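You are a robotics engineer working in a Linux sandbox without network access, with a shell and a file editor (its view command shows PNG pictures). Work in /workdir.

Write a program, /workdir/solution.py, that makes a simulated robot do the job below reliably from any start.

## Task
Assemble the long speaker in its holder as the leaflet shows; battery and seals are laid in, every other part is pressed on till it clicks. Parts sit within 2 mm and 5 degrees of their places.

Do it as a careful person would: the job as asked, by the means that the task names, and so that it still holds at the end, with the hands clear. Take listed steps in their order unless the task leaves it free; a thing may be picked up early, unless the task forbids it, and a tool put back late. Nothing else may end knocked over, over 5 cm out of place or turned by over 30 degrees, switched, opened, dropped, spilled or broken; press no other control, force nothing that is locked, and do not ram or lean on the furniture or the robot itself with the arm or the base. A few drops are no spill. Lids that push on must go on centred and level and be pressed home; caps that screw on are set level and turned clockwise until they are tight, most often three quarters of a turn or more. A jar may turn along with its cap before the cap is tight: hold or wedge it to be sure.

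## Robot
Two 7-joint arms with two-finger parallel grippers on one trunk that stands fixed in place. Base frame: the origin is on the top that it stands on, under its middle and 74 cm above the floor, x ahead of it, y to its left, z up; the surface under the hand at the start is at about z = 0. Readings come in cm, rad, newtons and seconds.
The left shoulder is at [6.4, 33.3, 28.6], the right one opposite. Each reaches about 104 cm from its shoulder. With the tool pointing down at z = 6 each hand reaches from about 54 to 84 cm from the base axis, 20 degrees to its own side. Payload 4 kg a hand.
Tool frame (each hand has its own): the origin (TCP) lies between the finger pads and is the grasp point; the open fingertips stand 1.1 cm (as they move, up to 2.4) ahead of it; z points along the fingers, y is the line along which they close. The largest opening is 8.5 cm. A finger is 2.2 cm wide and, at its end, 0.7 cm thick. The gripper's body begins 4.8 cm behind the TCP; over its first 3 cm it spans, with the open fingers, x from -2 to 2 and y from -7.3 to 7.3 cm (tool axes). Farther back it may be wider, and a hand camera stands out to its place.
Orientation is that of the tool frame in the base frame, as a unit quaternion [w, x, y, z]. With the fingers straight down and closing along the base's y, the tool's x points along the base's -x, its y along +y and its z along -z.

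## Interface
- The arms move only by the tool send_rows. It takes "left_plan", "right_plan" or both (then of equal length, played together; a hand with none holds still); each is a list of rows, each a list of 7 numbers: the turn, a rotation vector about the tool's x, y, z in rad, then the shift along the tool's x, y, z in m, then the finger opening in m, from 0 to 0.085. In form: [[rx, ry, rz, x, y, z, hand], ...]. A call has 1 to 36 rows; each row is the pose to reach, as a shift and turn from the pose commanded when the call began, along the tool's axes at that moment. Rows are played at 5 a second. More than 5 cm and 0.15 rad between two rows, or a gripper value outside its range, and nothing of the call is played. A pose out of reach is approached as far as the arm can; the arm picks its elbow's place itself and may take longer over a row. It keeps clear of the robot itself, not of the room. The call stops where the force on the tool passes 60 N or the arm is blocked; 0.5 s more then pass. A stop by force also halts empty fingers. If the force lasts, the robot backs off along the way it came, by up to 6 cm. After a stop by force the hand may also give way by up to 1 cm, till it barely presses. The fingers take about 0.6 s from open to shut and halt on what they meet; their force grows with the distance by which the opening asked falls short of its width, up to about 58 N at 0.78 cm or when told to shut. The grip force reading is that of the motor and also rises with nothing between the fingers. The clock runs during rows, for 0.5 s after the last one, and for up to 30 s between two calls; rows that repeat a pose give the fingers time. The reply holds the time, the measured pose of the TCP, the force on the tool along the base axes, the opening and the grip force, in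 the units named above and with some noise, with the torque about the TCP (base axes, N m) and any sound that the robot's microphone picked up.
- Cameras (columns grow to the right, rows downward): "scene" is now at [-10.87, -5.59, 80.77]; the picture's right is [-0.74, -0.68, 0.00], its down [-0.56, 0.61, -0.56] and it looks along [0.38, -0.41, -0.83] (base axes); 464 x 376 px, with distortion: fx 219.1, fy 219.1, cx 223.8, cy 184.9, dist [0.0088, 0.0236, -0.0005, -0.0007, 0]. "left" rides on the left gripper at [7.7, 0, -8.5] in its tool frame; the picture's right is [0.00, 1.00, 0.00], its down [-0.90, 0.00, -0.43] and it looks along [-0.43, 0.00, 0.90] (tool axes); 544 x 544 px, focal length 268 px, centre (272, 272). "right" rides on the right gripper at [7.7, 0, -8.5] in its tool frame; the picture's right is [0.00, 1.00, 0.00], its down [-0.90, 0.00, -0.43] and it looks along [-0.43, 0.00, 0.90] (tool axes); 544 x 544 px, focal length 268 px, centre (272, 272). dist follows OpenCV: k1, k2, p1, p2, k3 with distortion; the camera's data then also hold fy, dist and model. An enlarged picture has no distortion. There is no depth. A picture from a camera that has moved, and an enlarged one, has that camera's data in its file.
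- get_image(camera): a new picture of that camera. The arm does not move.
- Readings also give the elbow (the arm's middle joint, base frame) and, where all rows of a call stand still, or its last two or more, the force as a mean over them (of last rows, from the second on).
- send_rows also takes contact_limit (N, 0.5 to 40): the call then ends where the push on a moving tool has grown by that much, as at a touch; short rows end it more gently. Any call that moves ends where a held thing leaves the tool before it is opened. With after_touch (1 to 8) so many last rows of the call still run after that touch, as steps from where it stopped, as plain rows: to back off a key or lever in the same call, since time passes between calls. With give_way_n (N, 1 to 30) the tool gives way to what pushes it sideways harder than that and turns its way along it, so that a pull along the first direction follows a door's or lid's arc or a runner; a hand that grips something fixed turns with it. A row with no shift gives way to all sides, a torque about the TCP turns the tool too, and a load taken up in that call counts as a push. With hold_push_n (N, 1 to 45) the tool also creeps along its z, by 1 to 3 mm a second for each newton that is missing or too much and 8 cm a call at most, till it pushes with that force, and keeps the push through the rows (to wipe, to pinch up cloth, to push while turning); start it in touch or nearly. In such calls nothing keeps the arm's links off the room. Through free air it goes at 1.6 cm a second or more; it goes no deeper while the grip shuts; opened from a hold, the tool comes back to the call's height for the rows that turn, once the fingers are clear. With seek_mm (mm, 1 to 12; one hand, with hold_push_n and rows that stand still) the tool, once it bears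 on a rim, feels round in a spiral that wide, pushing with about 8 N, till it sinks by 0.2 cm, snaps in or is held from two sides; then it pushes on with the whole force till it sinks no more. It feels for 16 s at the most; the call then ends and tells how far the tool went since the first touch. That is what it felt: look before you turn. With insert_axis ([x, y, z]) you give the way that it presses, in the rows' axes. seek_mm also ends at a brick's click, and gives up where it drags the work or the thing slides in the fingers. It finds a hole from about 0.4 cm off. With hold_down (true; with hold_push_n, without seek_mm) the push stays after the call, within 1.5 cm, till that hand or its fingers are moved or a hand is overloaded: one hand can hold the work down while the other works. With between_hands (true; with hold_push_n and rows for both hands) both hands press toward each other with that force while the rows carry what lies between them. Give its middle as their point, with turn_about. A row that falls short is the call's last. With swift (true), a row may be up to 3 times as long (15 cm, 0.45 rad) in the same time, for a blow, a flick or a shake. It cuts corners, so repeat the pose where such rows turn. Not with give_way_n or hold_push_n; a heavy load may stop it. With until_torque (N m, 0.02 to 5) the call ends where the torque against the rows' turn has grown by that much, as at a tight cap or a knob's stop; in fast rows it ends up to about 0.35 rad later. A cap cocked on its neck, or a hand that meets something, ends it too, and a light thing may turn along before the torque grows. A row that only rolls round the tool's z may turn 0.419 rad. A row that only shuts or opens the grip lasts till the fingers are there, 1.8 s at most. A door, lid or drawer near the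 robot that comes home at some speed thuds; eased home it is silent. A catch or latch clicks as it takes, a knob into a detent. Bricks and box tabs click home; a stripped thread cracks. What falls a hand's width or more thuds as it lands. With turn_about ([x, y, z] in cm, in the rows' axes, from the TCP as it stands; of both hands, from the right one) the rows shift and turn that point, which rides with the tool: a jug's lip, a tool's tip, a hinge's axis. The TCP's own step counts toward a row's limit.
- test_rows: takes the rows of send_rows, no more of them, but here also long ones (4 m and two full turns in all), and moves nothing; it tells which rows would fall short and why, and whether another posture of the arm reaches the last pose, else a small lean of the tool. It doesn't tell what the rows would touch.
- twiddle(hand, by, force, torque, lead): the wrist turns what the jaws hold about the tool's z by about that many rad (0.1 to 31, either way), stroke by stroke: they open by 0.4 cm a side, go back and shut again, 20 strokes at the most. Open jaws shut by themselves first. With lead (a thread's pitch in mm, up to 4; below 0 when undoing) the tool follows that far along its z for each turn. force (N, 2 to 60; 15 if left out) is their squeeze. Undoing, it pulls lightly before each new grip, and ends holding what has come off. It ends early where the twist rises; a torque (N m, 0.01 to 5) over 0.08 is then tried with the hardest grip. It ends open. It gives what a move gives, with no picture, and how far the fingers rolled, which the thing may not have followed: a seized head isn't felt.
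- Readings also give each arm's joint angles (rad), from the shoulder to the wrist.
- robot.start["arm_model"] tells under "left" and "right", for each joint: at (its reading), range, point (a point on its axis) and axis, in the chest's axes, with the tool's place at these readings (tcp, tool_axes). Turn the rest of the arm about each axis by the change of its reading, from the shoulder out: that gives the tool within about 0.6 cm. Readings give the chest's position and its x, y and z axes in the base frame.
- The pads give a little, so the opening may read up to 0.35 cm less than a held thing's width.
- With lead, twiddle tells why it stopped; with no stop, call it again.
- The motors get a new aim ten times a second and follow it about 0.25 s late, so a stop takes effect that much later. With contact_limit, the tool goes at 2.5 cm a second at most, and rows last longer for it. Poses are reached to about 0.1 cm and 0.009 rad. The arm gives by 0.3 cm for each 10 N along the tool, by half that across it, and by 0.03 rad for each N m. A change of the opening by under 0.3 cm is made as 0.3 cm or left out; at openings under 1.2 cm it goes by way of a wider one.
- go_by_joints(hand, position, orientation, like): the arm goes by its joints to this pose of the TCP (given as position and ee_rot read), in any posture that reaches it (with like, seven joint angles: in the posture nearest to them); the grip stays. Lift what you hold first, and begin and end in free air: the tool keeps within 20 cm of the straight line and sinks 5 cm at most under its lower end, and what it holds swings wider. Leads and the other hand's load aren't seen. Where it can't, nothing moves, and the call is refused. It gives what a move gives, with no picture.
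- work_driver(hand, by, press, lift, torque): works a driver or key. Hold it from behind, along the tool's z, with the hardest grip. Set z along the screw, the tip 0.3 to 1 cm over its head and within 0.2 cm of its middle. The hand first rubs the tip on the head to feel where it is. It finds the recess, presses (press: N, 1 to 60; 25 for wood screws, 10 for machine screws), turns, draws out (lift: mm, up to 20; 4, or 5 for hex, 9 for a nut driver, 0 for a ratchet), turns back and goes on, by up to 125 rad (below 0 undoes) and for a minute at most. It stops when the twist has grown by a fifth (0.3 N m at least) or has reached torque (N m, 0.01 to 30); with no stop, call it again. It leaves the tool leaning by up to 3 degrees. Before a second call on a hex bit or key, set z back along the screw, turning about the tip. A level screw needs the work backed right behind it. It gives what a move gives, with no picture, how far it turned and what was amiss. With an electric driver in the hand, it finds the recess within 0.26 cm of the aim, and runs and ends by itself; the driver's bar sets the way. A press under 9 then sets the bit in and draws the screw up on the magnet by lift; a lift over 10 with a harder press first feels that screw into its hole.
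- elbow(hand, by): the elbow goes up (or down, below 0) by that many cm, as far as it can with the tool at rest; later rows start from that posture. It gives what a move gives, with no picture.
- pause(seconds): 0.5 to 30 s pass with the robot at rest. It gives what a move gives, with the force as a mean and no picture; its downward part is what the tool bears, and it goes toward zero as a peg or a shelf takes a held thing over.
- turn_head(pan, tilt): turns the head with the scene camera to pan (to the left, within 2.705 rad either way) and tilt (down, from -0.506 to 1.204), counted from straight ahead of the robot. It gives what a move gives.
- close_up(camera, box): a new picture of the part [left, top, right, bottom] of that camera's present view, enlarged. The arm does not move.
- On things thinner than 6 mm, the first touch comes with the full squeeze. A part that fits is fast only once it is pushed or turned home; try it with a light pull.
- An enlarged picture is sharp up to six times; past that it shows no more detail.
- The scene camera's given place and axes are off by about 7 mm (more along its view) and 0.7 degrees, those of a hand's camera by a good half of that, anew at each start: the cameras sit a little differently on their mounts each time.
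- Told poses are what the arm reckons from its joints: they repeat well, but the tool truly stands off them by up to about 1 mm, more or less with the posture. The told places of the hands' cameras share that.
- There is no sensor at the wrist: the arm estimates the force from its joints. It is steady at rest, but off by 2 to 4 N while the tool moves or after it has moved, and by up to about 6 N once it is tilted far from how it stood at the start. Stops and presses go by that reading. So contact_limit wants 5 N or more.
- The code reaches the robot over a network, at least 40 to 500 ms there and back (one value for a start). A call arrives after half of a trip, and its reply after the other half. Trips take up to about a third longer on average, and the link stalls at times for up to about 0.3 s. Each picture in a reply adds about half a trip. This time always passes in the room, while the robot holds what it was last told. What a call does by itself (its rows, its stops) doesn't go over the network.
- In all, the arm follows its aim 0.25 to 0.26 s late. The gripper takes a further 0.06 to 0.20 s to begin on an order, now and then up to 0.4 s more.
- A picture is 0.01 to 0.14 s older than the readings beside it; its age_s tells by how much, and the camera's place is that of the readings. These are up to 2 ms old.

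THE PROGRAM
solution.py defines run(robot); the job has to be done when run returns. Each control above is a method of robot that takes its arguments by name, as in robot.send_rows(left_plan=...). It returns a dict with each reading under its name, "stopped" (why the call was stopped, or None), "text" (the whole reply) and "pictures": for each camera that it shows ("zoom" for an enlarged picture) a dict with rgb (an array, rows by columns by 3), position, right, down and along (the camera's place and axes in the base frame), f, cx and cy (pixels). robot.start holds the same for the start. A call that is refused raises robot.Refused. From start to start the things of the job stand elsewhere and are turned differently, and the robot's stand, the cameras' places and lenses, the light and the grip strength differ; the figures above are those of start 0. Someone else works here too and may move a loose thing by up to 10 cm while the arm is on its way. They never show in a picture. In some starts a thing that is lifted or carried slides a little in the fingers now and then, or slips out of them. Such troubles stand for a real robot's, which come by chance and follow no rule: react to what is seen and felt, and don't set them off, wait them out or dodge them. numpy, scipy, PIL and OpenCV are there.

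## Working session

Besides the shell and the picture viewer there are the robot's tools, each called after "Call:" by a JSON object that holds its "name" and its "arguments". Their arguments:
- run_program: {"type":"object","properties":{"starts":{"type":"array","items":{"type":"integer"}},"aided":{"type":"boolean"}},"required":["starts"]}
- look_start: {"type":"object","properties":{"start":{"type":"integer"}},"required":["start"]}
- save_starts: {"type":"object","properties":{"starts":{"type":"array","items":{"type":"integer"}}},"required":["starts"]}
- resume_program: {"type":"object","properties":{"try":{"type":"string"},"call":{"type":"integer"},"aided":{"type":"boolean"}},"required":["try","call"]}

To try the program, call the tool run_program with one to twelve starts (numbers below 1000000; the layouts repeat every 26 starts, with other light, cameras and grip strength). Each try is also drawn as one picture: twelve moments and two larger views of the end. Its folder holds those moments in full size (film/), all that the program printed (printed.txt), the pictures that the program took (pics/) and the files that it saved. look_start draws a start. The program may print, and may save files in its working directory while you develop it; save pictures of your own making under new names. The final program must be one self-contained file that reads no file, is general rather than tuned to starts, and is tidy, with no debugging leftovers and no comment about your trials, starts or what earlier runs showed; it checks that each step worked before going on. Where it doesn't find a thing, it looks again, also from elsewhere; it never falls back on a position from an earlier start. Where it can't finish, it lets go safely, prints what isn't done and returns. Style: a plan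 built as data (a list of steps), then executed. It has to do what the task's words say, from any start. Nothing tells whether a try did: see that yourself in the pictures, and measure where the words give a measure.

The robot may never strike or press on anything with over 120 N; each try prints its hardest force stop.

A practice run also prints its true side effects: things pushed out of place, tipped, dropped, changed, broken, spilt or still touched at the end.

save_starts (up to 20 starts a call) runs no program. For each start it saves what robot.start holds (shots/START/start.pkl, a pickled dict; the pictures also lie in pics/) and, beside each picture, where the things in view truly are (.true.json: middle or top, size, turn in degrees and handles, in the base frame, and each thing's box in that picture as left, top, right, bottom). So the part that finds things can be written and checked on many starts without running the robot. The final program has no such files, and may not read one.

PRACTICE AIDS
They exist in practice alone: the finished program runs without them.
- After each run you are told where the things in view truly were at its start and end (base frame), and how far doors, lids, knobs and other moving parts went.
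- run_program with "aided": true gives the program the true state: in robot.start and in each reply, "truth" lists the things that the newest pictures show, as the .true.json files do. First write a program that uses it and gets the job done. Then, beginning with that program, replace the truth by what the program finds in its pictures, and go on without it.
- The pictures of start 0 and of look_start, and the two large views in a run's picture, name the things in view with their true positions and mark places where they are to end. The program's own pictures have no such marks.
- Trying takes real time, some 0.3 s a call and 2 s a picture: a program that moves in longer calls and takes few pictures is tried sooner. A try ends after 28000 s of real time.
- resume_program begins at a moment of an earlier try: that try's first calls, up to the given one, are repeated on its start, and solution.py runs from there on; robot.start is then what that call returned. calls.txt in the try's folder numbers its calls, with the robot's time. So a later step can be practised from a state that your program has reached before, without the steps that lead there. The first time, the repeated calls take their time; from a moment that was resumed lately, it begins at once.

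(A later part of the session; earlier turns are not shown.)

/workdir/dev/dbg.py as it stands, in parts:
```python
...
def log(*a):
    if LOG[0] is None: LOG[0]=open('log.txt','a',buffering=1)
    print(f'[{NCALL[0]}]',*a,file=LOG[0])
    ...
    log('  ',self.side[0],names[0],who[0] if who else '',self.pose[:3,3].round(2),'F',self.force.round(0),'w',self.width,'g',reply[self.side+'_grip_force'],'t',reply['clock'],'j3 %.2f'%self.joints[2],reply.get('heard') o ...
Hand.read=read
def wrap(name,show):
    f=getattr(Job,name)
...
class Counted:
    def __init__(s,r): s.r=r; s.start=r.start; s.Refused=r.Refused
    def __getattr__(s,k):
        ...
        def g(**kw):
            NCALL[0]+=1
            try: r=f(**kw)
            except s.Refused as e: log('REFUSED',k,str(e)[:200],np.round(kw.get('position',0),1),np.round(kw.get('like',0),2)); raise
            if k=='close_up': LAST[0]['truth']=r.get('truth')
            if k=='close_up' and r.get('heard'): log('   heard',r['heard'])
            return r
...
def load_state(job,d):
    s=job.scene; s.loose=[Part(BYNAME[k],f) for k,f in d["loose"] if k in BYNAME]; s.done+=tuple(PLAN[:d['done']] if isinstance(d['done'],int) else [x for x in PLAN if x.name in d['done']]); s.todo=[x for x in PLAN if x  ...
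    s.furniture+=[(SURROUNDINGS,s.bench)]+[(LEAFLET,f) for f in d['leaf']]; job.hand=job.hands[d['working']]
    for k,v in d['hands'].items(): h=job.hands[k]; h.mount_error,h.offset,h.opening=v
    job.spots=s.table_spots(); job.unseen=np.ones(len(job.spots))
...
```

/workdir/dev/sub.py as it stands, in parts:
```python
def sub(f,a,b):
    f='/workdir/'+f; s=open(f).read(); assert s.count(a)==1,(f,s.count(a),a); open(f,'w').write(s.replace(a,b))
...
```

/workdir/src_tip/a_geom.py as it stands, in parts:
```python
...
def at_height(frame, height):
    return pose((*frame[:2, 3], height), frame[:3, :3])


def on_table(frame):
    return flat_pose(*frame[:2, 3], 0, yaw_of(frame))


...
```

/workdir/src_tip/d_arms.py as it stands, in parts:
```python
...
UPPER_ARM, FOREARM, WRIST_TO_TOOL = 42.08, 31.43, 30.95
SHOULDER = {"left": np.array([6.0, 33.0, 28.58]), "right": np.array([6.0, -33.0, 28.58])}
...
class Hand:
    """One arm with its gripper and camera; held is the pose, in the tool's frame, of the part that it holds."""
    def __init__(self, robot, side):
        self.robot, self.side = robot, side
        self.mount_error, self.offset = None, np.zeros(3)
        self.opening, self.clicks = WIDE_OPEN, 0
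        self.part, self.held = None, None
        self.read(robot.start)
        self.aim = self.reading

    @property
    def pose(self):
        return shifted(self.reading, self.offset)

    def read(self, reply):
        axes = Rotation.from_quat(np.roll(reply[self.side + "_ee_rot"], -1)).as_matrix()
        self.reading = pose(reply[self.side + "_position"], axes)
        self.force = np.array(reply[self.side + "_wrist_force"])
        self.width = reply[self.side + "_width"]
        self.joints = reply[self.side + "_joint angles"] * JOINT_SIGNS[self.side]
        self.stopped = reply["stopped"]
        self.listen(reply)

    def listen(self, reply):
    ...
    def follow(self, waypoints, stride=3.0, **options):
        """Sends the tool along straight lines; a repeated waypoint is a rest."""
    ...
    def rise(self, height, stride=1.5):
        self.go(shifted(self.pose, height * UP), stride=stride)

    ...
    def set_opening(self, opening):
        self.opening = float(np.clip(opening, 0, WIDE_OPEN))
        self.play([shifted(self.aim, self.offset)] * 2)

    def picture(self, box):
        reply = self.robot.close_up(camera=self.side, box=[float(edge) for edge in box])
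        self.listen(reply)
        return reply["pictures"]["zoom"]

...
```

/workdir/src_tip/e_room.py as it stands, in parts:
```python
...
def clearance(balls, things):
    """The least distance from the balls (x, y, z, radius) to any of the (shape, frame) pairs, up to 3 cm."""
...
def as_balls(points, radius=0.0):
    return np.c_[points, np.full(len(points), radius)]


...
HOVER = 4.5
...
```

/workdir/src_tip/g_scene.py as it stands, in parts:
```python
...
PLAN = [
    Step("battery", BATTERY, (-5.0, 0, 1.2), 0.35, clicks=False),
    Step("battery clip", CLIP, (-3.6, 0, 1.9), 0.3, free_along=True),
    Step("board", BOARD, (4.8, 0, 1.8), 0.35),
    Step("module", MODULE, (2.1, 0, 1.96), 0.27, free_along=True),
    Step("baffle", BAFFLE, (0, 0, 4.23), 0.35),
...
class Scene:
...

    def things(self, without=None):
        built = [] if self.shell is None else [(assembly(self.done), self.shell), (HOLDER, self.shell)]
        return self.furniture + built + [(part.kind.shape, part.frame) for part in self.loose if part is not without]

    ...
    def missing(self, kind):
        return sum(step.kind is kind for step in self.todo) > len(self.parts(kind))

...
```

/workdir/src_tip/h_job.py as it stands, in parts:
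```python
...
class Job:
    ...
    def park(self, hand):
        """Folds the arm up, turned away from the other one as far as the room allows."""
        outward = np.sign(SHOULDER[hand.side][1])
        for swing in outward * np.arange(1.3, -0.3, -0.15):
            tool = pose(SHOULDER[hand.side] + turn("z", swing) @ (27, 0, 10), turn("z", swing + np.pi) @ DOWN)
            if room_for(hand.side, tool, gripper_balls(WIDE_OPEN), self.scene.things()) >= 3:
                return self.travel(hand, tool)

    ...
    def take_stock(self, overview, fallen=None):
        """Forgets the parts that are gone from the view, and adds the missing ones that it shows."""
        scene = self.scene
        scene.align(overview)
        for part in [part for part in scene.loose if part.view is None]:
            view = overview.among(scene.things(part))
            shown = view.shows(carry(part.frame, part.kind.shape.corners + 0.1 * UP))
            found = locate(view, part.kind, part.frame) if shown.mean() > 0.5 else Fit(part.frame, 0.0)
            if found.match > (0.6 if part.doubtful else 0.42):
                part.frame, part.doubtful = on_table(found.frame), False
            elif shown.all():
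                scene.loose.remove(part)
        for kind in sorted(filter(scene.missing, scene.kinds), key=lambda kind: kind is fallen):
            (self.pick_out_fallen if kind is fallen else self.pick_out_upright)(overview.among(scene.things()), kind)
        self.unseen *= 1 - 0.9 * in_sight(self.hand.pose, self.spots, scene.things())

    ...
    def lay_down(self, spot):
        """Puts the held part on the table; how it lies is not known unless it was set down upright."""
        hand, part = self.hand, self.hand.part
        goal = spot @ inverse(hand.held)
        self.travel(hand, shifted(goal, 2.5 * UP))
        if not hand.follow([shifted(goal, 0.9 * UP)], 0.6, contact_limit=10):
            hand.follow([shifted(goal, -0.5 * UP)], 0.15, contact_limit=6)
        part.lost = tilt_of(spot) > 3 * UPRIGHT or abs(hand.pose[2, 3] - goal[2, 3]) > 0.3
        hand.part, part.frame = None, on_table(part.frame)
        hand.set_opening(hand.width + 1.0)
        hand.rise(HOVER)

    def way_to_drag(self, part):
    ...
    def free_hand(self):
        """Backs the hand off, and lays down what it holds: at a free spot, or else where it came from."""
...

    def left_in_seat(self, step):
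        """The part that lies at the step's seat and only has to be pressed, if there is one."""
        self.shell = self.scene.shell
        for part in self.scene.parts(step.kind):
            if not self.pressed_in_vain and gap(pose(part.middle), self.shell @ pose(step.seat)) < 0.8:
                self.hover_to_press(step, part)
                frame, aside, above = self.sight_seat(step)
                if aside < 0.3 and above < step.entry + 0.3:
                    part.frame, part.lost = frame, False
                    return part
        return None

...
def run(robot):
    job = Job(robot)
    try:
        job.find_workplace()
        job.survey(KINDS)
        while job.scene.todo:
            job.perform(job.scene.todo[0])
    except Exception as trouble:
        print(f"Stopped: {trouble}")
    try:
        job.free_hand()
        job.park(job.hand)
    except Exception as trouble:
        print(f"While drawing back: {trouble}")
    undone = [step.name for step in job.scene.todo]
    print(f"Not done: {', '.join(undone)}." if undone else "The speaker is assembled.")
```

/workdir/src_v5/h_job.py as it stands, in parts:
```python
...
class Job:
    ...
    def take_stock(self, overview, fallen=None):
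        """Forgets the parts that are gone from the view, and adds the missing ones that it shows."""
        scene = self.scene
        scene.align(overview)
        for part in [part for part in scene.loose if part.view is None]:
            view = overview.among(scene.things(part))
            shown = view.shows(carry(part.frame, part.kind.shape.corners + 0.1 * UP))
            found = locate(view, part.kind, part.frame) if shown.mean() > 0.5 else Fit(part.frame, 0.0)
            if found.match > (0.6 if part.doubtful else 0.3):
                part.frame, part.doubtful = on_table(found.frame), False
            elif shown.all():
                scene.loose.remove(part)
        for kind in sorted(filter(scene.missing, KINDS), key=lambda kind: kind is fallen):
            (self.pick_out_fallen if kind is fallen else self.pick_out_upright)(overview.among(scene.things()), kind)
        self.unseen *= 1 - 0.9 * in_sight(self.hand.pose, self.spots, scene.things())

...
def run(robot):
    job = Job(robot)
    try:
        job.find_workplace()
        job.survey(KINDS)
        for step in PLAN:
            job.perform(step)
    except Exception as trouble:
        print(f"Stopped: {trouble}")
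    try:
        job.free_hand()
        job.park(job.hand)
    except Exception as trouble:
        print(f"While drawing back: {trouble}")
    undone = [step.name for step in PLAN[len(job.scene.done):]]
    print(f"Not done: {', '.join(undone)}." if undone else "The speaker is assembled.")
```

```bash
cd /workdir; rm -rf src; cp -r src_v5 src; python - <<'E'
import sys; sys.path.insert(0,'dev')
from sub import sub
sub('src/h_job.py','(0.6 if part.doubtful else 0.3):','(0.6 if part.doubtful else 0.42):')
E
grep -n "todo" dev/*.py | cut -c1-220; diff src_v5/g_scene.py src_tip/g_scene.py | grep "^<"; awk '{for(i=1;i<NF;i++) if($i=="j3" && ($(i+1)>1.3||$(i+1)<-1.3)) print NR}' runs/055_start50/log.txt | head -1 | xargs -I{} awk -v n={} 'NR>n-8 && NR<n+26' runs/055_start50/log.txt | sed 's/  */ /g' | cut -c1-150
```

```text
dev/dbg.py:20:    return dict(loose=[(kname(p.kind),p.frame) for p in s.loose if not p.lost],done=[x.name for x in PLAN if x not in s.todo],shell=s.shell,bench=s.bench,leaf=[f for sh,f in s.furniture if sh is LEAFLET],
dev/dbg.py:100:    if len(PLAN)-len(job.scene.todo)>=UNTIL: raise Enough('enough')
dev/dbg.py:117:    todo=DROPS.get((CURRENT[0] or j.scene.todo[0]).name) if hand.part and sys._getframe(1).f_code.co_name=='aim_at_seat' else None
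dev/dbg.py:118:    if not todo: return _travel(j,hand,goal)
dev/dbg.py:119:    where,height,tip=todo.pop(0)
dev/dbg.py:147:    s=job.scene; s.loose=[Part(BYNAME[k],f) for k,f in d["loose"] if k in BYNAME]; s.done+=tuple(PLAN[:d['done']] if isinstance(d['done'],int) else [x for x in PLAN if x.name in d['done']]); s.todo=[x for 
dev/lab2.py:19:    s=Scene(); s.loose=[Part(BYNAME[k],f) for k,f in d["loose"] if k in BYNAME]; s.done+=tuple(PLAN[:d['done']] if isinstance(d['done'],int) else [x for x in PLAN if x.name in d['done']]); s.todo=[x for x 
dev/t35.py:17:        if not j.scene.parts(step.kind): out.append(step.name+':MISSING'); j.scene.done+=(j.scene.todo.pop(0),); continue
dev/t35.py:25:        j.scene.loose.remove(p); j.scene.done+=(j.scene.todo.pop(0),)
dev/t38.py:9:            s.loose=[p for p in s.loose if p.kind is not step.kind]; s.done+=(s.todo.pop(0),)
dev/t38.py:10:        s.plan_tipping(); step=s.todo[0]; part=s.parts(step.kind)[0]
<     """The shell with the parts of these steps in their seats."""
<     return Shape(0.1, *SHELL.blocks, *(block.moved(*step.seat) for step in steps for block in step.kind.shape.blocks))
<     return Shape(0.15, *assembly(steps).blocks, *HOLDER.blocks)
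<     """The furniture, the shell with the steps done so far, and the loose parts that have been seen."""
<         self.loose, self.done, self.decoys = [], (), []
<         return sum(step.kind is kind for step in PLAN[len(self.done):]) > len(self.parts(kind))
<         """For each place on the table, the nearest first, the frames in which the part has that much room in that lie."""
<         places = carry(self.bench, lattice(range(-24, 41, 4), range(-24, 21, 4)))
<         for place in sorted(places, key=lambda place: np.linalg.norm(place - [part.middle, self.shell[:3, 3]], axis=1).sum()):
<         inside = CAVITY.outside(carry(inverse(self.shell), part.middle)) < 0
<         return [*self.things(part), (THICK_WALLS if inside else SHELL.hull, self.shell)]
<         return best_twin(hold, frames, hold.grip.width + hold.grip.slack, self.things(part), -0.03, wrist)
[193] l swing_to swing_to [53.78 31.95 57.6 ] F [-0. -0. 4.] w 5.2 g 0.0 t 396.2 j3 -0.03 
[194] l swing_to swing_to [48.1 -0.95 67.69] F [ 1. -1. 2.] w 5.2 g 0.1 t 398.6 j3 -0.04 
[195] l swing_to swing_to [ 24.2 -31.86 14.76] F [-1. -2. 2.] w 5.2 g 0.1 t 401.1 j3 -0.01 
[196] l swing_to swing_to [ 15.57 -34.52 7.19] F [ 2. 0. -0.] w 5.2 g 0.2 t 403.0 j3 0.01 
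[197] l follow swing [ 15.62 -34.64 7.14] F [ 1. -0. -0.] w 5.2 g 0.0 t 403.9 j3 0.00 
[198] LOCATE 044_inspect_module match 0.74 [ 0.171 0.59 -0.043 0.001 0.001 0.049] at [ 14.01 -34.43 -0.04] 73
[199] l follow take [ 15.09 -34.17 4.21] F [-0. -1. 3.] w 3.4 g 0.1 t 406.4 j3 0.01 
[200] l follow take [ 15.11 -34.22 3.1 ] F [ 1. -1. 1.] w 3.4 g 0.1 t 411.6 j3 -1.77 
[201] l set_opening take [ 15.11 -34.22 3.1 ] F [ 1. -1. 1.] w 2.31 g 0.0 t 413.0 j3 -1.77 
[202] l set_opening take [ 15.11 -34.22 3.1 ] F [ 1. -1. 1.] w 1.9 g 0.0 t 414.2 j3 -1.77 
[203] l set_opening take [ 15.14 -34.23 3.18] F [ 1. -2. 3.] w 1.53 g 0.3 t 415.4 j3 -1.77 
[204] l set_opening take [ 15.08 -34.14 3.24] F [ 2. -1. 3.] w 1.36 g 0.0 t 417.1 j3 -1.76 
[205] l follow fetch [ 15.06 -34.19 3.25] F [ 1. -1. 3.] w 1.09 g 0.1 t 418.3 j3 -1.76 
[205] TROUBLE it is not between the fingers
[205] RECOVER 
[206] l set_opening free_hand [ 15.05 -34.18 3.24] F [ 0. -0. 3.] w 1.39 g 0.0 t 419.3 j3 -1.76 
[207] l follow free_hand [ 15.15 -34.16 7.74] F [-2. -2. 0.] w 1.39 g 0.1 t 424.6 j3 -2.82 
[208] l swing_to swing_to [ 34.54 -22.49 50.11] F [-1. -0. -0.] w 1.39 g 0.0 t 434.4 j3 0.00 
[209] l swing_to swing_to [53.71 14.96 53.49] F [-0. -2. 1.] w 1.39 g 0.1 t 437.0 j3 0.00 
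[210] l swing_to swing_to [41.49 48.77 54.96] F [1. 0. 2.] w 1.39 g 0.0 t 439.5 j3 0.12 
[211] l swing_to swing_to [13.19 59.12 38.64] F [ 1. -0. 2.] w 1.39 g 0.1 t 442.5 j3 0.07 
[212] l follow swing [13.22 58.97 38.54] F [ 1. -1. 1.] w 1.39 g 0.0 t 443.4 j3 0.07 
[213] r swing_to swing_to [ 11.51 -50. 17.53] F [-1. 0. 3.] w 8.47 g 0.1 t 447.9 j3 -0.05 
[214] r follow swing [ 11.51 -50.01 17.53] F [-1. 0. 3.] w 8.47 g 0.0 t 448.8 j3 -0.05 
[215] FIND 045_align_shell match 0.66 [-0.008 -0. -0.028 -0. 0. 0. ] at [ 18.91 -50.03 -0.03] -90
[215] CHANGES 046_changes 12564
[216] RECOG 047_recognise_module match 0.00 at [ 16.09 -55.7 2. ] 0
[216] IDENT 048_identify_module match 0.00 at [ 16.89 -55.22 5.66] up [-0.69 0.53 -0.49] tilt 119 12s
[216] RECOG 049_recognise_module match 0.00 at [ 16.49 -54.86 5.3 ] 0
[216] IDENT 050_identify_module match 0.00 at [ 16.74 -54.88 5.61] up [-0.18 0.97 -0.14] tilt 98 7s
[217] r swing_to swing_to [ 28.43 -48.29 37.99] F [-1. 1. 2.] w 8.47 g 0.1 t 470.3 j3 0.07 
[218] r follow swing [ 28.28 -48.26 37.98] F [-2. 1. 0.] w 8.47 g 0.0 t 471.3 j3 0.06 
[222] ROUND 051_round right [ 28. -48. 38.]
```

```bash
cd /workdir; python - <<'E'
import sys; sys.path.insert(0,'dev')
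from sub import sub, between
sub('src/g_scene.py','''    def things(self, without=None):
''','''    @property
    def todo(self):
        return PLAN[len(self.done):]

    def things(self, without=None):
''')
sub('src/g_scene.py','for step in PLAN[len(self.done):])','for step in self.todo)')
sub('src/h_job.py','''        hand.part, part.frame = None, on_table(part.frame)
        hand.set_opening(hand.width + 1.0)
        hand.rise(HOVER)
''','''        hand.release(HOVER)
        part.frame = on_table(part.frame)
''')
sub('src/d_arms.py','''    def picture(self, box):
''','''    def release(self, height):
        self.part = None
        self.set_opening(self.width + 1.0)
        self.rise(height)

    def picture(self, box):
''')
sub('src/h_job.py','''    def left_in_seat(self, step):
''','''    def withdraw(self):
        """Empties the hand, right below itself if it can go nowhere else, and folds the arm up."""
        try:
            self.free_hand()
        except Trouble:
            if self.hand.part:
                self.hand.follow([at_height(self.hand.pose, 0)], 0.5, contact_limit=8)
                self.hand.release(HOVER)
        self.park(self.hand)

    def left_in_seat(self, step):
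''')
sub('src/h_job.py','''        job.free_hand()
        job.park(job.hand)
''','''        job.withdraw()
''')
sub('src/h_job.py','for step in PLAN[len(job.scene.done):]]','for step in job.scene.todo]')
sub('dev/dbg.py','''s.todo=[x for x in PLAN if x not in s.done]; ''','')
sub('dev/lab2.py','''s.todo=[x for x in PLAN if x not in s.done]; ''','')
s=open('dev/t35.py').read().replace('j.scene.todo.pop(0)','j.scene.todo[0]'); open('dev/t35.py','w').write(s)
sub('dev/dbg.py','''Hand.read=read
''','''    if JOB[0] and JOB[0].scene.shell is not None and self.side+'_elbow' in reply:
        el=np.array(reply[self.side+'_elbow']); wr=self.reading[:3,3]-WRIST_TO_TOOL*self.reading[:3,2]
        c=clearance(as_balls(np.vstack([np.linspace(SHOULDER[self.side],el,6)[2:],np.linspace(el,wr,5)[1:]]),6.0),JOB[0].scene.furniture[1:])
        if c<1.0: log('ARMNEAR %.1f'%c,el.round())
Hand.read=read
_swing=Hand.swing_to
def swing_to(self,joints):
    d=joints-self.joints; t0=self.robot.clock; c0=time.process_time()-self.robot.cpu; p0=self.reading[:3,3]; j0=self.joints
    try: return _swing(self,joints)
    finally: log('SWING',self.side[0],'%.2f %.2f'%(np.abs(d[:6]).max(),abs(d[6])),'%.1f'%(self.robot.clock-t0-min(c0,30)),'cpu %.1f'%c0,j0.round(3).tolist(),joints.round(3).tolist(),'held' if self.part else 'w%.1f'%self.width)
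Hand.swing_to=swing_to
''')
sub('dev/dbg.py','s.Refused=r.Refused','s.Refused=r.Refused; s.clock=0; s.cpu=time.process_time()')
sub('dev/dbg.py','''            if k=='close_up': LAST[0]['truth']''','''            s.clock=r.get('clock',s.clock); s.cpu=time.process_time()
            if k=='close_up': LAST[0]['truth']''')
E
cat dev/t35.py | head -30; dev/build.sh dev/dbg.py; python -m pyflakes src/*.py 2>/dev/null | grep -v "undefined name" | head
```

```text
# offline walk of the plan over all layouts (first state of the latest run of each)
from t26 import *
import re
def layouts():
    best={}
    for d in sorted(glob.glob('/workdir/runs/0[4-9]*_start*')):
        n=int(d.split('start')[1]); fs=sorted(glob.glob(d+'/state_*.pkl'),key=lambda f:int(f.split('_')[-1][:-4]))
        if not fs: continue
        st=load(fs[0])
        if len(st['loose'])>=len(best.get(n%26,(0,{'loose':[]}))[1]['loose']) and st['done'] in ([],0,['shell']): best[n%26]=(d,st)
    return best
if __name__=='__main__':
  L=layouts(); pick=[int(a) for a in sys.argv[1:]] or sorted(L)
  for n in pick:
    d,st=L[n]; j=job_of(st); out=[]; t=time.time()
    for step in PLAN:
        if not j.scene.parts(step.kind): out.append(step.name+':MISSING'); j.scene.done+=(j.scene.todo[0],); continue
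        for k in range(3):
            w=j.choose(step)
            if w is None: out.append(step.name+':NONE'); p=j.scene.parts(step.kind)[0]; break
            p=w.part; j.hand=type('H',(),{'side':w.hold.side})
            if w.spot is not None or w.cost>9: out.append('%s:%s%s%d c%.0f g%.1f%s'%(step.name.split()[-1],'' if p.kind is step.kind else 'CLEAR '+p.kind.name,w.hold.side[0],round(np.degrees(w.hold.lean)),w.cost,w.hold.grip.cost,'' if w.spot is None else '>'))
            if w.spot is None: break
            p.frame=on_table(w.spot)
        j.scene.loose.remove(p); j.scene.done+=(j.scene.todo[0],)
    print(n,st['shell'][:2,3].round(),len(st['loose']),'%.0fs'%(time.time()-t),' | '.join(out),flush=True)
2530 solution.py
```

Call:
{"name": "run_program", "arguments": {"starts": [79,80,81,82,84,85,86,87,88,89]}}

```text
start 79: the program crashed; ended at 0 s after 0 calls; force stops 0; side effects: none; picture: runs/063_start79/film.png
truly, at the start (base frame, cm): battery pack middle [30.4, -23.1, 0.8], turned 140.0 degrees; orange seal middle [31.7, -77.4, 0.2], turned -42.0 degrees; orange seal middle [47.1, -69.6, 0.2], turned -76.0 degrees; white battery clip middle [19.3, -32.0, 0.7], turned -74.0 degrees; circuit board middle [41.3, -18.0, 2.2], turned 13.0 degrees; red wireless module middle [37.4, -30.4, 0.5], turned 38.0 degrees; black baffle middle [43.7, -34.0, 0.9], turned 88.0 degrees; bar driver middle [11.9, -52.0, 1.3], turned 104.0 degrees; bar driver middle [16.6, -42.9, 1.3], turned 111.0 degrees; silver bass disc middle [23.4, -77.3, 0.8], turned 1.0 degrees; ribbed volume knob middle [19.7, -59.0, 0.8], turned -7.0 degrees; orange power button middle [37.9, -36.3, 0.6], turned 51.0 degrees; long grille middle [41.5, -55.8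, 0.8], turned -108.0 degrees; header card middle [36.5, -8.8, 7.4], turned -180.0 degrees; short divider middle [43.6, 0.8, 2.1], turned -180.0 degrees; long divider middle [36.5, -5.6, 2.1], turned -180.0 degrees
truly, at the end (base frame, cm): battery pack middle [30.4, -23.1, 0.8], turned 140.0 degrees; orange seal middle [31.7, -77.4, 0.2], turned -42.0 degrees; orange seal middle [47.1, -69.6, 0.2], turned -76.0 degrees; white battery clip middle [19.3, -32.0, 0.7], turned -74.0 degrees; circuit board middle [41.3, -18.0, 2.2], turned 13.0 degrees; red wireless module middle [37.4, -30.4, 0.5], turned 38.0 degrees; black baffle middle [43.7, -34.0, 0.9], turned 88.0 degrees; bar driver middle [11.9, -52.0, 1.3], turned 104.0 degrees; bar driver middle [16.6, -42.9, 1.3], turned 111.0 degrees; silver bass disc middle [23.4, -77.3, 0.8], turned 1.0 degrees; ribbed volume knob middle [19.7, -59.0, 0.8], turned -7.0 degrees; orange power button middle [37.9, -36.3, 0.6], turned 51.0 degrees; long grille middle [41.5, -55.8, 0.8], turned -108.0 degrees; header card middle [36.5, -8.8, 7.4], turned -180.0 degrees; short divider middle [43.6, 0.8, 2.1], turned -180.0 degrees; long divider middle [36.5, -5.6, 2.1], turned -180.0 degrees
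Traceback (most recent call last):
  File "solution.py", line 2468, in <module>
    wrap('tip_out',lambda j,p:''); wrap('inspect',show_way); wrap('drag',lambda j,p:'')
    ~~~~^^^^^^^^^^^^^^^^^^^^^^^^^
  File "solution.py", line 2447, in wrap
    f=getattr(Job,name)
AttributeError: type object 'Job' has no attribute 'tip_out'

start 80: the program crashed; ended at 0 s after 0 calls; force stops 0; side effects: none; picture: runs/063_start80/film.png
truly, at the start (base frame, cm): battery pack middle [18.2, -24.5, 0.8], turned -62.0 degrees; orange seal middle [46.3, -39.2, 0.2], turned 84.0 degrees; orange seal middle [43.2, -79.5, 0.2], turned -25.0 degrees; white battery clip middle [32.0, -17.8, 0.7], turned -69.0 degrees; circuit board middle [38.7, -29.5, 2.2], turned 48.0 degrees; black baffle middle [17.9, -14.4, 0.9], turned -5.0 degrees; bar driver middle [17.3, -34.8, 1.3], turned 3.0 degrees; bar driver middle [47.0, -70.8, 1.3], turned 178.0 degrees; silver bass disc middle [12.7, -71.4, 0.8], turned -75.0 degrees; orange power button middle [43.8, -50.2, 0.6], turned 116.0 degrees; long grille middle [34.3, -62.4, 0.8], turned -95.0 degrees; header card middle [36.5, -8.8, 7.4], turned -180.0 degrees; leaflet middle [61.4, -39.7, 13.3], turned -89.0 degrees; short divider middle [43.6, 0.8, 2.1], turned -180.0 degrees; long divider middle [36.5, -5.6, 2.1], turned -180.0 degrees; small red speaker middle [44.5, 10.0, 3.4], turned -86.0 degrees
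truly, at the end (base frame, cm): battery pack middle [18.2, -24.5, 0.8], turned -62.0 degrees; orange seal middle [46.3, -39.2, 0.2], turned 84.0 degrees; orange seal middle [43.2, -79.5, 0.2], turned -25.0 degrees; white battery clip middle [32.0, -17.8, 0.7], turned -69.0 degrees; circuit board middle [38.7, -29.5, 2.2], turned 48.0 degrees; black baffle middle [17.9, -14.4, 0.9], turned -5.0 degrees; bar driver middle [17.3, -34.8, 1.3], turned 3.0 degrees; bar driver middle [47.0, -70.8, 1.3], turned 178.0 degrees; silver bass disc middle [12.7, -71.4, 0.8], turned -75.0 degrees; orange power button middle [43.8, -50.2, 0.6], turned 116.0 degrees; long grille middle [34.3, -62.4, 0.8], turned -95.0 degrees; header card middle [36.5, -8.8, 7.4], turned -180.0 degrees; leaflet middle [61.4, -39.7, 13.3], turned -89.0 degrees; short divider middle [43.6, 0.8, 2.1], turned -180.0 degrees; long divider middle [36.5, -5.6, 2.1], turned -180.0 degrees; small red speaker middle [44.5, 10.0, 3.4], turned -86.0 degrees
Traceback (most recent call last):
  File "solution.py", line 2468, in <module>
    wrap('tip_out',lambda j,p:''); wrap('inspect',show_way); wrap('drag',lambda j,p:'')
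    ~~~~^^^^^^^^^^^^^^^^^^^^^^^^^
  File "solution.py", line 2447, in wrap
    f=getattr(Job,name)
AttributeError: type object 'Job' has no attribute 'tip_out'

start 81: the program crashed; ended at 0 s after 0 calls; force stops 0; side effects: none; picture: runs/063_start81/film.png
truly, at the start (base frame, cm): battery pack middle [20.8, -22.1, 0.8], turned -117.0 degrees; orange seal middle [51.9, -70.1, 0.2], turned 52.0 degrees; orange seal middle [16.3, -77.5, 0.2], turned 178.0 degrees; white battery clip middle [14.5, -32.5, 0.7], turned 101.0 degrees; circuit board middle [38.2, -17.7, 2.2], turned -147.0 degrees; red wireless module middle [29.8, -22.8, 0.5], turned 22.0 degrees; black baffle middle [39.4, -38.2, 0.9], turned -94.0 degrees; bar driver middle [26.4, -74.3, 1.3], turned -21.0 degrees; bar driver middle [13.8, -42.1, 1.3], turned 47.0 degrees; silver bass disc middle [10.7, -64.7, 0.8], turned 7.0 degrees; ribbed volume knob middle [43.9, -53.2, 0.8], turned -127.0 degrees; orange power button middle [28.1, -63.0, 0.6], turned -2.0 degrees; long grille middle [34.9, -65.2, 0.8], turned -82.0 degrees; header card middle [36.5, -8.8, 7.4], turned -180.0 degrees; short divider middle [43.6, 0.8, 2.1], turned -180.0 degrees; long divider middle [36.5, -5.6, 2.1], turned -180.0 degrees
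truly, at the end (base frame, cm): battery pack middle [20.8, -22.1, 0.8], turned -117.0 degrees; orange seal middle [51.9, -70.1, 0.2], turned 52.0 degrees; orange seal middle [16.3, -77.5, 0.2], turned 178.0 degrees; white battery clip middle [14.5, -32.5, 0.7], turned 101.0 degrees; circuit board middle [38.2, -17.7, 2.2], turned -147.0 degrees; red wireless module middle [29.8, -22.8, 0.5], turned 22.0 degrees; black baffle middle [39.4, -38.2, 0.9], turned -94.0 degrees; bar driver middle [26.4, -74.3, 1.3], turned -21.0 degrees; bar driver middle [13.8, -42.1, 1.3], turned 47.0 degrees; silver bass disc middle [10.7, -64.7, 0.8], turned 7.0 degrees; ribbed volume knob middle [43.9, -53.2, 0.8], turned -127.0 degrees; orange power button middle [28.1, -63.0, 0.6], turned -2.0 degrees; long grille middle [34.9, -65.2, 0.8], turned -82.0 degrees; header card middle [36.5, -8.8, 7.4], turned -180.0 degrees; short divider middle [43.6, 0.8, 2.1], turned -180.0 degrees; long divider middle [36.5, -5.6, 2.1], turned -180.0 degrees
Traceback (most recent call last):
  File "solution.py", line 2468, in <module>
    wrap('tip_out',lambda j,p:''); wrap('inspect',show_way); wrap('drag',lambda j,p:'')
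    ~~~~^^^^^^^^^^^^^^^^^^^^^^^^^
  File "solution.py", line 2447, in wrap
    f=getattr(Job,name)
AttributeError: type object 'Job' has no attribute 'tip_out'

start 82: the program crashed; ended at 0 s after 0 calls; force stops 0; side effects: none; picture: runs/063_start82/film.png
truly, at the start (base frame, cm): battery pack middle [16.6, -38.6, 0.8], turned 91.0 degrees; orange seal middle [22.9, -59.1, 0.2], turned -60.0 degrees; orange seal middle [21.6, -68.2, 0.2], turned 8.0 degrees; white battery clip middle [32.4, -22.2, 0.7], turned -75.0 degrees; circuit board middle [39.9, -19.4, 2.2], turned -48.0 degrees; red wireless module middle [19.1, -29.1, 0.5], turned -20.0 degrees; black baffle middle [40.0, -36.9, 0.9], turned -94.0 degrees; bar driver middle [31.4, -70.8, 1.3], turned 104.0 degrees; bar driver middle [26.6, -78.4, 1.3], turned -160.0 degrees; silver bass disc middle [18.5, -51.9, 0.8], turned -118.0 degrees; ribbed volume knob middle [16.2, -84.1, 0.8], turned 158.0 degrees; orange power button middle [38.0, -52.1, 0.6], turned 155.0 degrees; long grille middle [41.5, -63.8, 0.8], turned 69.0 degrees; header card middle [36.5, -8.8, 7.4], turned -180.0 degrees; short divider middle [43.6, 0.8, 2.1], turned -180.0 degrees; small red speaker middle [44.5, 10.0, 3.4], turned -86.0 degrees
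truly, at the end (base frame, cm): battery pack middle [16.6, -38.6, 0.8], turned 91.0 degrees; orange seal middle [22.9, -59.1, 0.2], turned -60.0 degrees; orange seal middle [21.6, -68.2, 0.2], turned 8.0 degrees; white battery clip middle [32.4, -22.2, 0.7], turned -75.0 degrees; circuit board middle [39.9, -19.4, 2.2], turned -48.0 degrees; red wireless module middle [19.1, -29.1, 0.5], turned -20.0 degrees; black baffle middle [40.0, -36.9, 0.9], turned -94.0 degrees; bar driver middle [31.4, -70.8, 1.3], turned 104.0 degrees; bar driver middle [26.6, -78.4, 1.3], turned -160.0 degrees; silver bass disc middle [18.5, -51.9, 0.8], turned -118.0 degrees; ribbed volume knob middle [16.2, -84.1, 0.8], turned 158.0 degrees; orange power button middle [38.0, -52.1, 0.6], turned 155.0 degrees; long grille middle [41.5, -63.8, 0.8], turned 69.0 degrees; header card middle [36.5, -8.8, 7.4], turned -180.0 degrees; short divider middle [43.6, 0.8, 2.1], turned -180.0 degrees; small red speaker middle [44.5, 10.0, 3.4], turned -86.0 degrees
Traceback (most recent call last):
  File "solution.py", line 2468, in <module>
    wrap('tip_out',lambda j,p:''); wrap('inspect',show_way); wrap('drag',lambda j,p:'')
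    ~~~~^^^^^^^^^^^^^^^^^^^^^^^^^
  File "solution.py", line 2447, in wrap
    f=getattr(Job,name)
AttributeError: type object 'Job' has no attribute 'tip_out'

start 84: the program crashed; ended at 0 s after 0 calls; force stops 0; side effects: none; picture: runs/063_start84/film.png
truly, at the start (base frame, cm): battery pack middle [14.6, 8.0, 0.8], turned -115.0 degrees; orange seal middle [36.6, -35.5, 0.2], turned -74.0 degrees; orange seal middle [15.5, -29.7, 0.2], turned 106.0 degrees; white battery clip middle [22.9, 5.2, 0.7], turned 62.0 degrees; circuit board middle [32.7, 5.7, 2.2], turned -76.0 degrees; red wireless module middle [25.6, 11.1, 0.5], turned -89.0 degrees; black baffle middle [32.5, -13.3, 0.9], turned -58.0 degrees; bar driver middle [23.0, -27.7, 1.3], turned -6.0 degrees; bar driver middle [27.2, -42.4, 1.3], turned -120.0 degrees; silver bass disc middle [38.9, -27.1, 0.8], turned 121.0 degrees; ribbed volume knob middle [24.3, -35.2, 0.8], turned 3.0 degrees; long grille middle [2.0, -15.3, 0.8], turned 124.0 degrees; leaflet middle [52.9, -10.0, 13.3], turned -90.0 degrees; header card middle [26.5, 21.2, 7.4], turned -180.0 degrees; long divider middle [26.5, 24.4, 2.1], turned -180.0 degrees
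truly, at the end (base frame, cm): battery pack middle [14.6, 8.0, 0.8], turned -115.0 degrees; orange seal middle [36.6, -35.5, 0.2], turned -74.0 degrees; orange seal middle [15.5, -29.7, 0.2], turned 106.0 degrees; white battery clip middle [22.9, 5.2, 0.7], turned 62.0 degrees; circuit board middle [32.7, 5.7, 2.2], turned -76.0 degrees; red wireless module middle [25.6, 11.1, 0.5], turned -89.0 degrees; black baffle middle [32.5, -13.3, 0.9], turned -58.0 degrees; bar driver middle [23.0, -27.7, 1.3], turned -6.0 degrees; bar driver middle [27.2, -42.4, 1.3], turned -120.0 degrees; silver bass disc middle [38.9, -27.1, 0.8], turned 121.0 degrees; ribbed volume knob middle [24.3, -35.2, 0.8], turned 3.0 degrees; long grille middle [2.0, -15.3, 0.8], turned 124.0 degrees; leaflet middle [52.9, -10.0, 13.3], turned -90.0 degrees; header card middle [26.5, 21.2, 7.4], turned -180.0 degrees; long divider middle [26.5, 24.4, 2.1], turned -180.0 degrees
Traceback (most recent call last):
  File "solution.py", line 2468, in <module>
    wrap('tip_out',lambda j,p:''); wrap('inspect',show_way); wrap('drag',lambda j,p:'')
    ~~~~^^^^^^^^^^^^^^^^^^^^^^^^^
  File "solution.py", line 2447, in wrap
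    f=getattr(Job,name)
AttributeError: type object 'Job' has no attribute 'tip_out'

start 85: the program crashed; ended at 0 s after 0 calls; force stops 0; side effects: none; picture: runs/063_start85/film.png
truly, at the start (base frame, cm): battery pack middle [18.9, -29.6, 0.8], turned 26.0 degrees; orange seal middle [15.6, -66.0, 0.2], turned 139.0 degrees; orange seal middle [37.9, -85.0, 0.2], turned 49.0 degrees; white battery clip middle [46.7, -43.7, 0.7], turned 9.0 degrees; circuit board middle [29.6, -26.8, 2.2], turned -176.0 degrees; red wireless module middle [13.1, -44.6, 0.5], turned -77.0 degrees; black baffle middle [40.9, -44.0, 0.9], turned -89.0 degrees; bar driver middle [28.2, -82.9, 1.3], turned -89.0 degrees; bar driver middle [17.1, -54.2, 1.3], turned 80.0 degrees; silver bass disc middle [8.4, -68.3, 0.8], turned 153.0 degrees; ribbed volume knob middle [37.7, -60.7, 0.8], turned -15.0 degrees; orange power button middle [30.2, -75.3, 0.6], turned 71.0 degrees; long grille middle [39.7, -72.1, 0.8], turned 91.0 degrees; header card middle [36.5, -18.8, 7.4], turned -180.0 degrees; short divider middle [43.6, -9.2, 2.1], turned -180.0 degrees; small red speaker middle [44.5, 0.0, 3.4], turned -86.0 degrees
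truly, at the end (base frame, cm): battery pack middle [18.9, -29.6, 0.8], turned 26.0 degrees; orange seal middle [15.6, -66.0, 0.2], turned 139.0 degrees; orange seal middle [37.9, -85.0, 0.2], turned 49.0 degrees; white battery clip middle [46.7, -43.7, 0.7], turned 9.0 degrees; circuit board middle [29.6, -26.8, 2.2], turned -176.0 degrees; red wireless module middle [13.1, -44.6, 0.5], turned -77.0 degrees; black baffle middle [40.9, -44.0, 0.9], turned -89.0 degrees; bar driver middle [28.2, -82.9, 1.3], turned -89.0 degrees; bar driver middle [17.1, -54.2, 1.3], turned 80.0 degrees; silver bass disc middle [8.4, -68.3, 0.8], turned 153.0 degrees; ribbed volume knob middle [37.7, -60.7, 0.8], turned -15.0 degrees; orange power button middle [30.2, -75.3, 0.6], turned 71.0 degrees; long grille middle [39.7, -72.1, 0.8], turned 91.0 degrees; header card middle [36.5, -18.8, 7.4], turned -180.0 degrees; short divider middle [43.6, -9.2, 2.1], turned -180.0 degrees; small red speaker middle [44.5, 0.0, 3.4], turned -86.0 degrees
Traceback (most recent call last):
  File "solution.py", line 2468, in <module>
    wrap('tip_out',lambda j,p:''); wrap('inspect',show_way); wrap('drag',lambda j,p:'')
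    ~~~~^^^^^^^^^^^^^^^^^^^^^^^^^
  File "solution.py", line 2447, in wrap
    f=getattr(Job,name)
AttributeError: type object 'Job' has no attribute 'tip_out'

start 86: the program crashed; ended at 0 s after 0 calls; force stops 0; side effects: none; picture: runs/063_start86/film.png
truly, at the start (base frame, cm): battery pack middle [9.2, 5.3, 0.8], turned 124.0 degrees; orange seal middle [19.1, -49.0, 0.2], turned -60.0 degrees; orange seal middle [8.5, -6.0, 0.2], turned -70.0 degrees; white battery clip middle [15.5, 6.6, 0.7], turned 167.0 degrees; circuit board middle [24.6, 13.2, 2.2], turned 176.0 degrees; red wireless module middle [31.0, 7.2, 0.5], turned 143.0 degrees; black baffle middle [30.6, -8.2, 0.9], turned -103.0 degrees; bar driver middle [-6.5, -19.0, 1.3], turned -178.0 degrees; bar driver middle [19.0, -23.9, 1.3], turned -147.0 degrees; silver bass disc middle [28.9, -43.5, 0.8], turned 15.0 degrees; ribbed volume knob middle [2.6, -11.1, 0.8], turned -109.0 degrees; long grille middle [29.7, -27.8, 0.8], turned -107.0 degrees; leaflet middle [52.9, -10.0, 13.3], turned -90.0 degrees; long grey shell middle [19.0, -10.0, 2.8], turned -90.0 degrees; header card middle [26.5, 21.2, 7.4], turned -180.0 degrees
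truly, at the end (base frame, cm): battery pack middle [9.2, 5.3, 0.8], turned 124.0 degrees; orange seal middle [19.1, -49.0, 0.2], turned -60.0 degrees; orange seal middle [8.5, -6.0, 0.2], turned -70.0 degrees; white battery clip middle [15.5, 6.6, 0.7], turned 167.0 degrees; circuit board middle [24.6, 13.2, 2.2], turned 176.0 degrees; red wireless module middle [31.0, 7.2, 0.5], turned 143.0 degrees; black baffle middle [30.6, -8.2, 0.9], turned -103.0 degrees; bar driver middle [-6.5, -19.0, 1.3], turned -178.0 degrees; bar driver middle [19.0, -23.9, 1.3], turned -147.0 degrees; silver bass disc middle [28.9, -43.5, 0.8], turned 15.0 degrees; ribbed volume knob middle [2.6, -11.1, 0.8], turned -109.0 degrees; long grille middle [29.7, -27.8, 0.8], turned -107.0 degrees; leaflet middle [52.9, -10.0, 13.3], turned -90.0 degrees; long grey shell middle [19.0, -10.0, 2.8], turned -90.0 degrees; header card middle [26.5, 21.2, 7.4], turned -180.0 degrees
Traceback (most recent call last):
  File "solution.py", line 2468, in <module>
    wrap('tip_out',lambda j,p:''); wrap('inspect',show_way); wrap('drag',lambda j,p:'')
    ~~~~^^^^^^^^^^^^^^^^^^^^^^^^^
  File "solution.py", line 2447, in wrap
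    f=getattr(Job,name)
AttributeError: type object 'Job' has no attribute 'tip_out'

start 87: the program crashed; ended at 0 s after 0 calls; force stops 0; side effects: none; picture: runs/063_start87/film.png
truly, at the start (base frame, cm): battery pack middle [26.8, -32.6, 0.8], turned -43.0 degrees; orange seal middle [37.0, -78.1, 0.2], turned -42.0 degrees; orange seal middle [12.5, -53.9, 0.2], turned -170.0 degrees; white battery clip middle [19.9, -30.4, 0.7], turned 134.0 degrees; circuit board middle [15.9, -45.7, 2.2], turned 175.0 degrees; red wireless module middle [49.6, -54.0, 0.5], turned 14.0 degrees; black baffle middle [41.6, -32.4, 0.9], turned -103.0 degrees; bar driver middle [38.4, -66.8, 1.3], turned 64.0 degrees; bar driver middle [22.7, -68.1, 1.3], turned -176.0 degrees; silver bass disc middle [9.8, -67.4, 0.8], turned 119.0 degrees; ribbed volume knob middle [39.2, -91.4, 0.8], turned 32.0 degrees; orange power button middle [40.5, -85.9, 0.6], turned 20.0 degrees; long grille middle [47.3, -66.6, 0.8], turned 103.0 degrees; leaflet middle [62.9, 7.0, 13.3], turned -90.0 degrees; small red speaker middle [44.5, 0.0, 3.4], turned -86.0 degrees; short divider middle [43.6, -9.2, 2.1], turned -180.0 degrees
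truly, at the end (base frame, cm): battery pack middle [26.8, -32.6, 0.8], turned -43.0 degrees; orange seal middle [37.0, -78.1, 0.2], turned -42.0 degrees; orange seal middle [12.5, -53.9, 0.2], turned -170.0 degrees; white battery clip middle [19.9, -30.4, 0.7], turned 134.0 degrees; circuit board middle [15.9, -45.7, 2.2], turned 175.0 degrees; red wireless module middle [49.6, -54.0, 0.5], turned 14.0 degrees; black baffle middle [41.6, -32.4, 0.9], turned -103.0 degrees; bar driver middle [38.4, -66.8, 1.3], turned 64.0 degrees; bar driver middle [22.7, -68.1, 1.3], turned -176.0 degrees; silver bass disc middle [9.8, -67.4, 0.8], turned 119.0 degrees; ribbed volume knob middle [39.2, -91.4, 0.8], turned 32.0 degrees; orange power button middle [40.5, -85.9, 0.6], turned 20.0 degrees; long grille middle [47.3, -66.6, 0.8], turned 103.0 degrees; leaflet middle [62.9, 7.0, 13.3], turned -90.0 degrees; small red speaker middle [44.5, 0.0, 3.4], turned -86.0 degrees; short divider middle [43.6, -9.2, 2.1], turned -180.0 degrees
Traceback (most recent call last):
  File "solution.py", line 2468, in <module>
    wrap('tip_out',lambda j,p:''); wrap('inspect',show_way); wrap('drag',lambda j,p:'')
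    ~~~~^^^^^^^^^^^^^^^^^^^^^^^^^
  File "solution.py", line 2447, in wrap
    f=getattr(Job,name)
AttributeError: type object 'Job' has no attribute 'tip_out'

start 88: the program crashed; ended at 0 s after 0 calls; force stops 0; side effects: none; picture: runs/063_start88/film.png
truly, at the start (base frame, cm): battery pack middle [17.8, -25.4, 0.8], turned -155.0 degrees; orange seal middle [39.7, -77.6, 0.2], turned 36.0 degrees; orange seal middle [53.2, -68.9, 0.2], turned -63.0 degrees; white battery clip middle [22.9, -32.1, 0.7], turned -26.0 degrees; circuit board middle [10.6, -14.4, 2.2], turned 43.0 degrees; red wireless module middle [29.6, -13.0, 0.5], turned 11.0 degrees; black baffle middle [40.4, -28.1, 0.9], turned 106.0 degrees; bar driver middle [47.9, -49.3, 1.3], turned -150.0 degrees; bar driver middle [15.7, -54.7, 1.3], turned 7.0 degrees; silver bass disc middle [24.6, -60.7, 0.8], turned 96.0 degrees; ribbed volume knob middle [17.4, -77.6, 0.8], turned -34.0 degrees; orange power button middle [47.5, -41.7, 0.6], turned -126.0 degrees; long grille middle [39.4, -59.2, 0.8], turned -89.0 degrees; header card middle [36.5, -8.8, 7.4], turned -180.0 degrees; short divider middle [43.6, 0.8, 2.1], turned -180.0 degrees; long divider middle [36.5, -5.6, 2.1], turned -180.0 degrees
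truly, at the end (base frame, cm): battery pack middle [17.8, -25.4, 0.8], turned -155.0 degrees; orange seal middle [39.7, -77.6, 0.2], turned 36.0 degrees; orange seal middle [53.2, -68.9, 0.2], turned -63.0 degrees; white battery clip middle [22.9, -32.1, 0.7], turned -26.0 degrees; circuit board middle [10.6, -14.4, 2.2], turned 43.0 degrees; red wireless module middle [29.6, -13.0, 0.5], turned 11.0 degrees; black baffle middle [40.4, -28.1, 0.9], turned 106.0 degrees; bar driver middle [47.9, -49.3, 1.3], turned -150.0 degrees; bar driver middle [15.7, -54.7, 1.3], turned 7.0 degrees; silver bass disc middle [24.6, -60.7, 0.8], turned 96.0 degrees; ribbed volume knob middle [17.4, -77.6, 0.8], turned -34.0 degrees; orange power button middle [47.5, -41.7, 0.6], turned -126.0 degrees; long grille middle [39.4, -59.2, 0.8], turned -89.0 degrees; header card middle [36.5, -8.8, 7.4], turned -180.0 degrees; short divider middle [43.6, 0.8, 2.1], turned -180.0 degrees; long divider middle [36.5, -5.6, 2.1], turned -180.0 degrees
Traceback (most recent call last):
  File "solution.py", line 2468, in <module>
    wrap('tip_out',lambda j,p:''); wrap('inspect',show_way); wrap('drag',lambda j,p:'')
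    ~~~~^^^^^^^^^^^^^^^^^^^^^^^^^
  File "solution.py", line 2447, in wrap
    f=getattr(Job,name)
AttributeError: type object 'Job' has no attribute 'tip_out'

start 89: the program crashed; ended at 0 s after 0 calls; force stops 0; side effects: none; picture: runs/063_start89/film.png
truly, at the start (base frame, cm): battery pack middle [6.5, -14.5, 0.8], turned -107.0 degrees; orange seal middle [9.2, -65.8, 0.2], turned -44.0 degrees; orange seal middle [36.5, -61.3, 0.2], turned 10.0 degrees; white battery clip middle [21.1, -52.1, 0.7], turned 77.0 degrees; circuit board middle [26.5, -23.1, 2.2], turned -116.0 degrees; red wireless module middle [19.5, -16.2, 0.5], turned 89.0 degrees; black baffle middle [42.0, -22.4, 0.9], turned -63.0 degrees; bar driver middle [25.5, -60.3, 1.3], turned -158.0 degrees; bar driver middle [53.6, -65.9, 1.3], turned 40.0 degrees; ribbed volume knob middle [37.9, -54.1, 0.8], turned -92.0 degrees; orange power button middle [27.7, -54.7, 0.6], turned -121.0 degrees; long grille middle [16.4, -35.8, 0.8], turned -97.0 degrees; long grey shell middle [29.0, -40.0, 2.8], turned -90.0 degrees; leaflet middle [62.9, -40.0, 13.3], turned -90.0 degrees; header card middle [36.5, -8.8, 7.4], turned -180.0 degrees; short divider middle [43.6, 0.8, 2.1], turned -180.0 degrees
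truly, at the end (base frame, cm): battery pack middle [6.5, -14.5, 0.8], turned -107.0 degrees; orange seal middle [9.2, -65.8, 0.2], turned -44.0 degrees; orange seal middle [36.5, -61.3, 0.2], turned 10.0 degrees; white battery clip middle [21.1, -52.1, 0.7], turned 77.0 degrees; circuit board middle [26.5, -23.1, 2.2], turned -116.0 degrees; red wireless module middle [19.5, -16.2, 0.5], turned 89.0 degrees; black baffle middle [42.0, -22.4, 0.9], turned -63.0 degrees; bar driver middle [25.5, -60.3, 1.3], turned -158.0 degrees; bar driver middle [53.6, -65.9, 1.3], turned 40.0 degrees; ribbed volume knob middle [37.9, -54.1, 0.8], turned -92.0 degrees; orange power button middle [27.7, -54.7, 0.6], turned -121.0 degrees; long grille middle [16.4, -35.8, 0.8], turned -97.0 degrees; long grey shell middle [29.0, -40.0, 2.8], turned -90.0 degrees; leaflet middle [62.9, -40.0, 13.3], turned -90.0 degrees; header card middle [36.5, -8.8, 7.4], turned -180.0 degrees; short divider middle [43.6, 0.8, 2.1], turned -180.0 degrees
Traceback (most recent call last):
  File "solution.py", line 2468, in <module>
    wrap('tip_out',lambda j,p:''); wrap('inspect',show_way); wrap('drag',lambda j,p:'')
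    ~~~~^^^^^^^^^^^^^^^^^^^^^^^^^
  File "solution.py", line 2447, in wrap
    f=getattr(Job,name)
AttributeError: type object 'Job' has no attribute 'tip_out'
```

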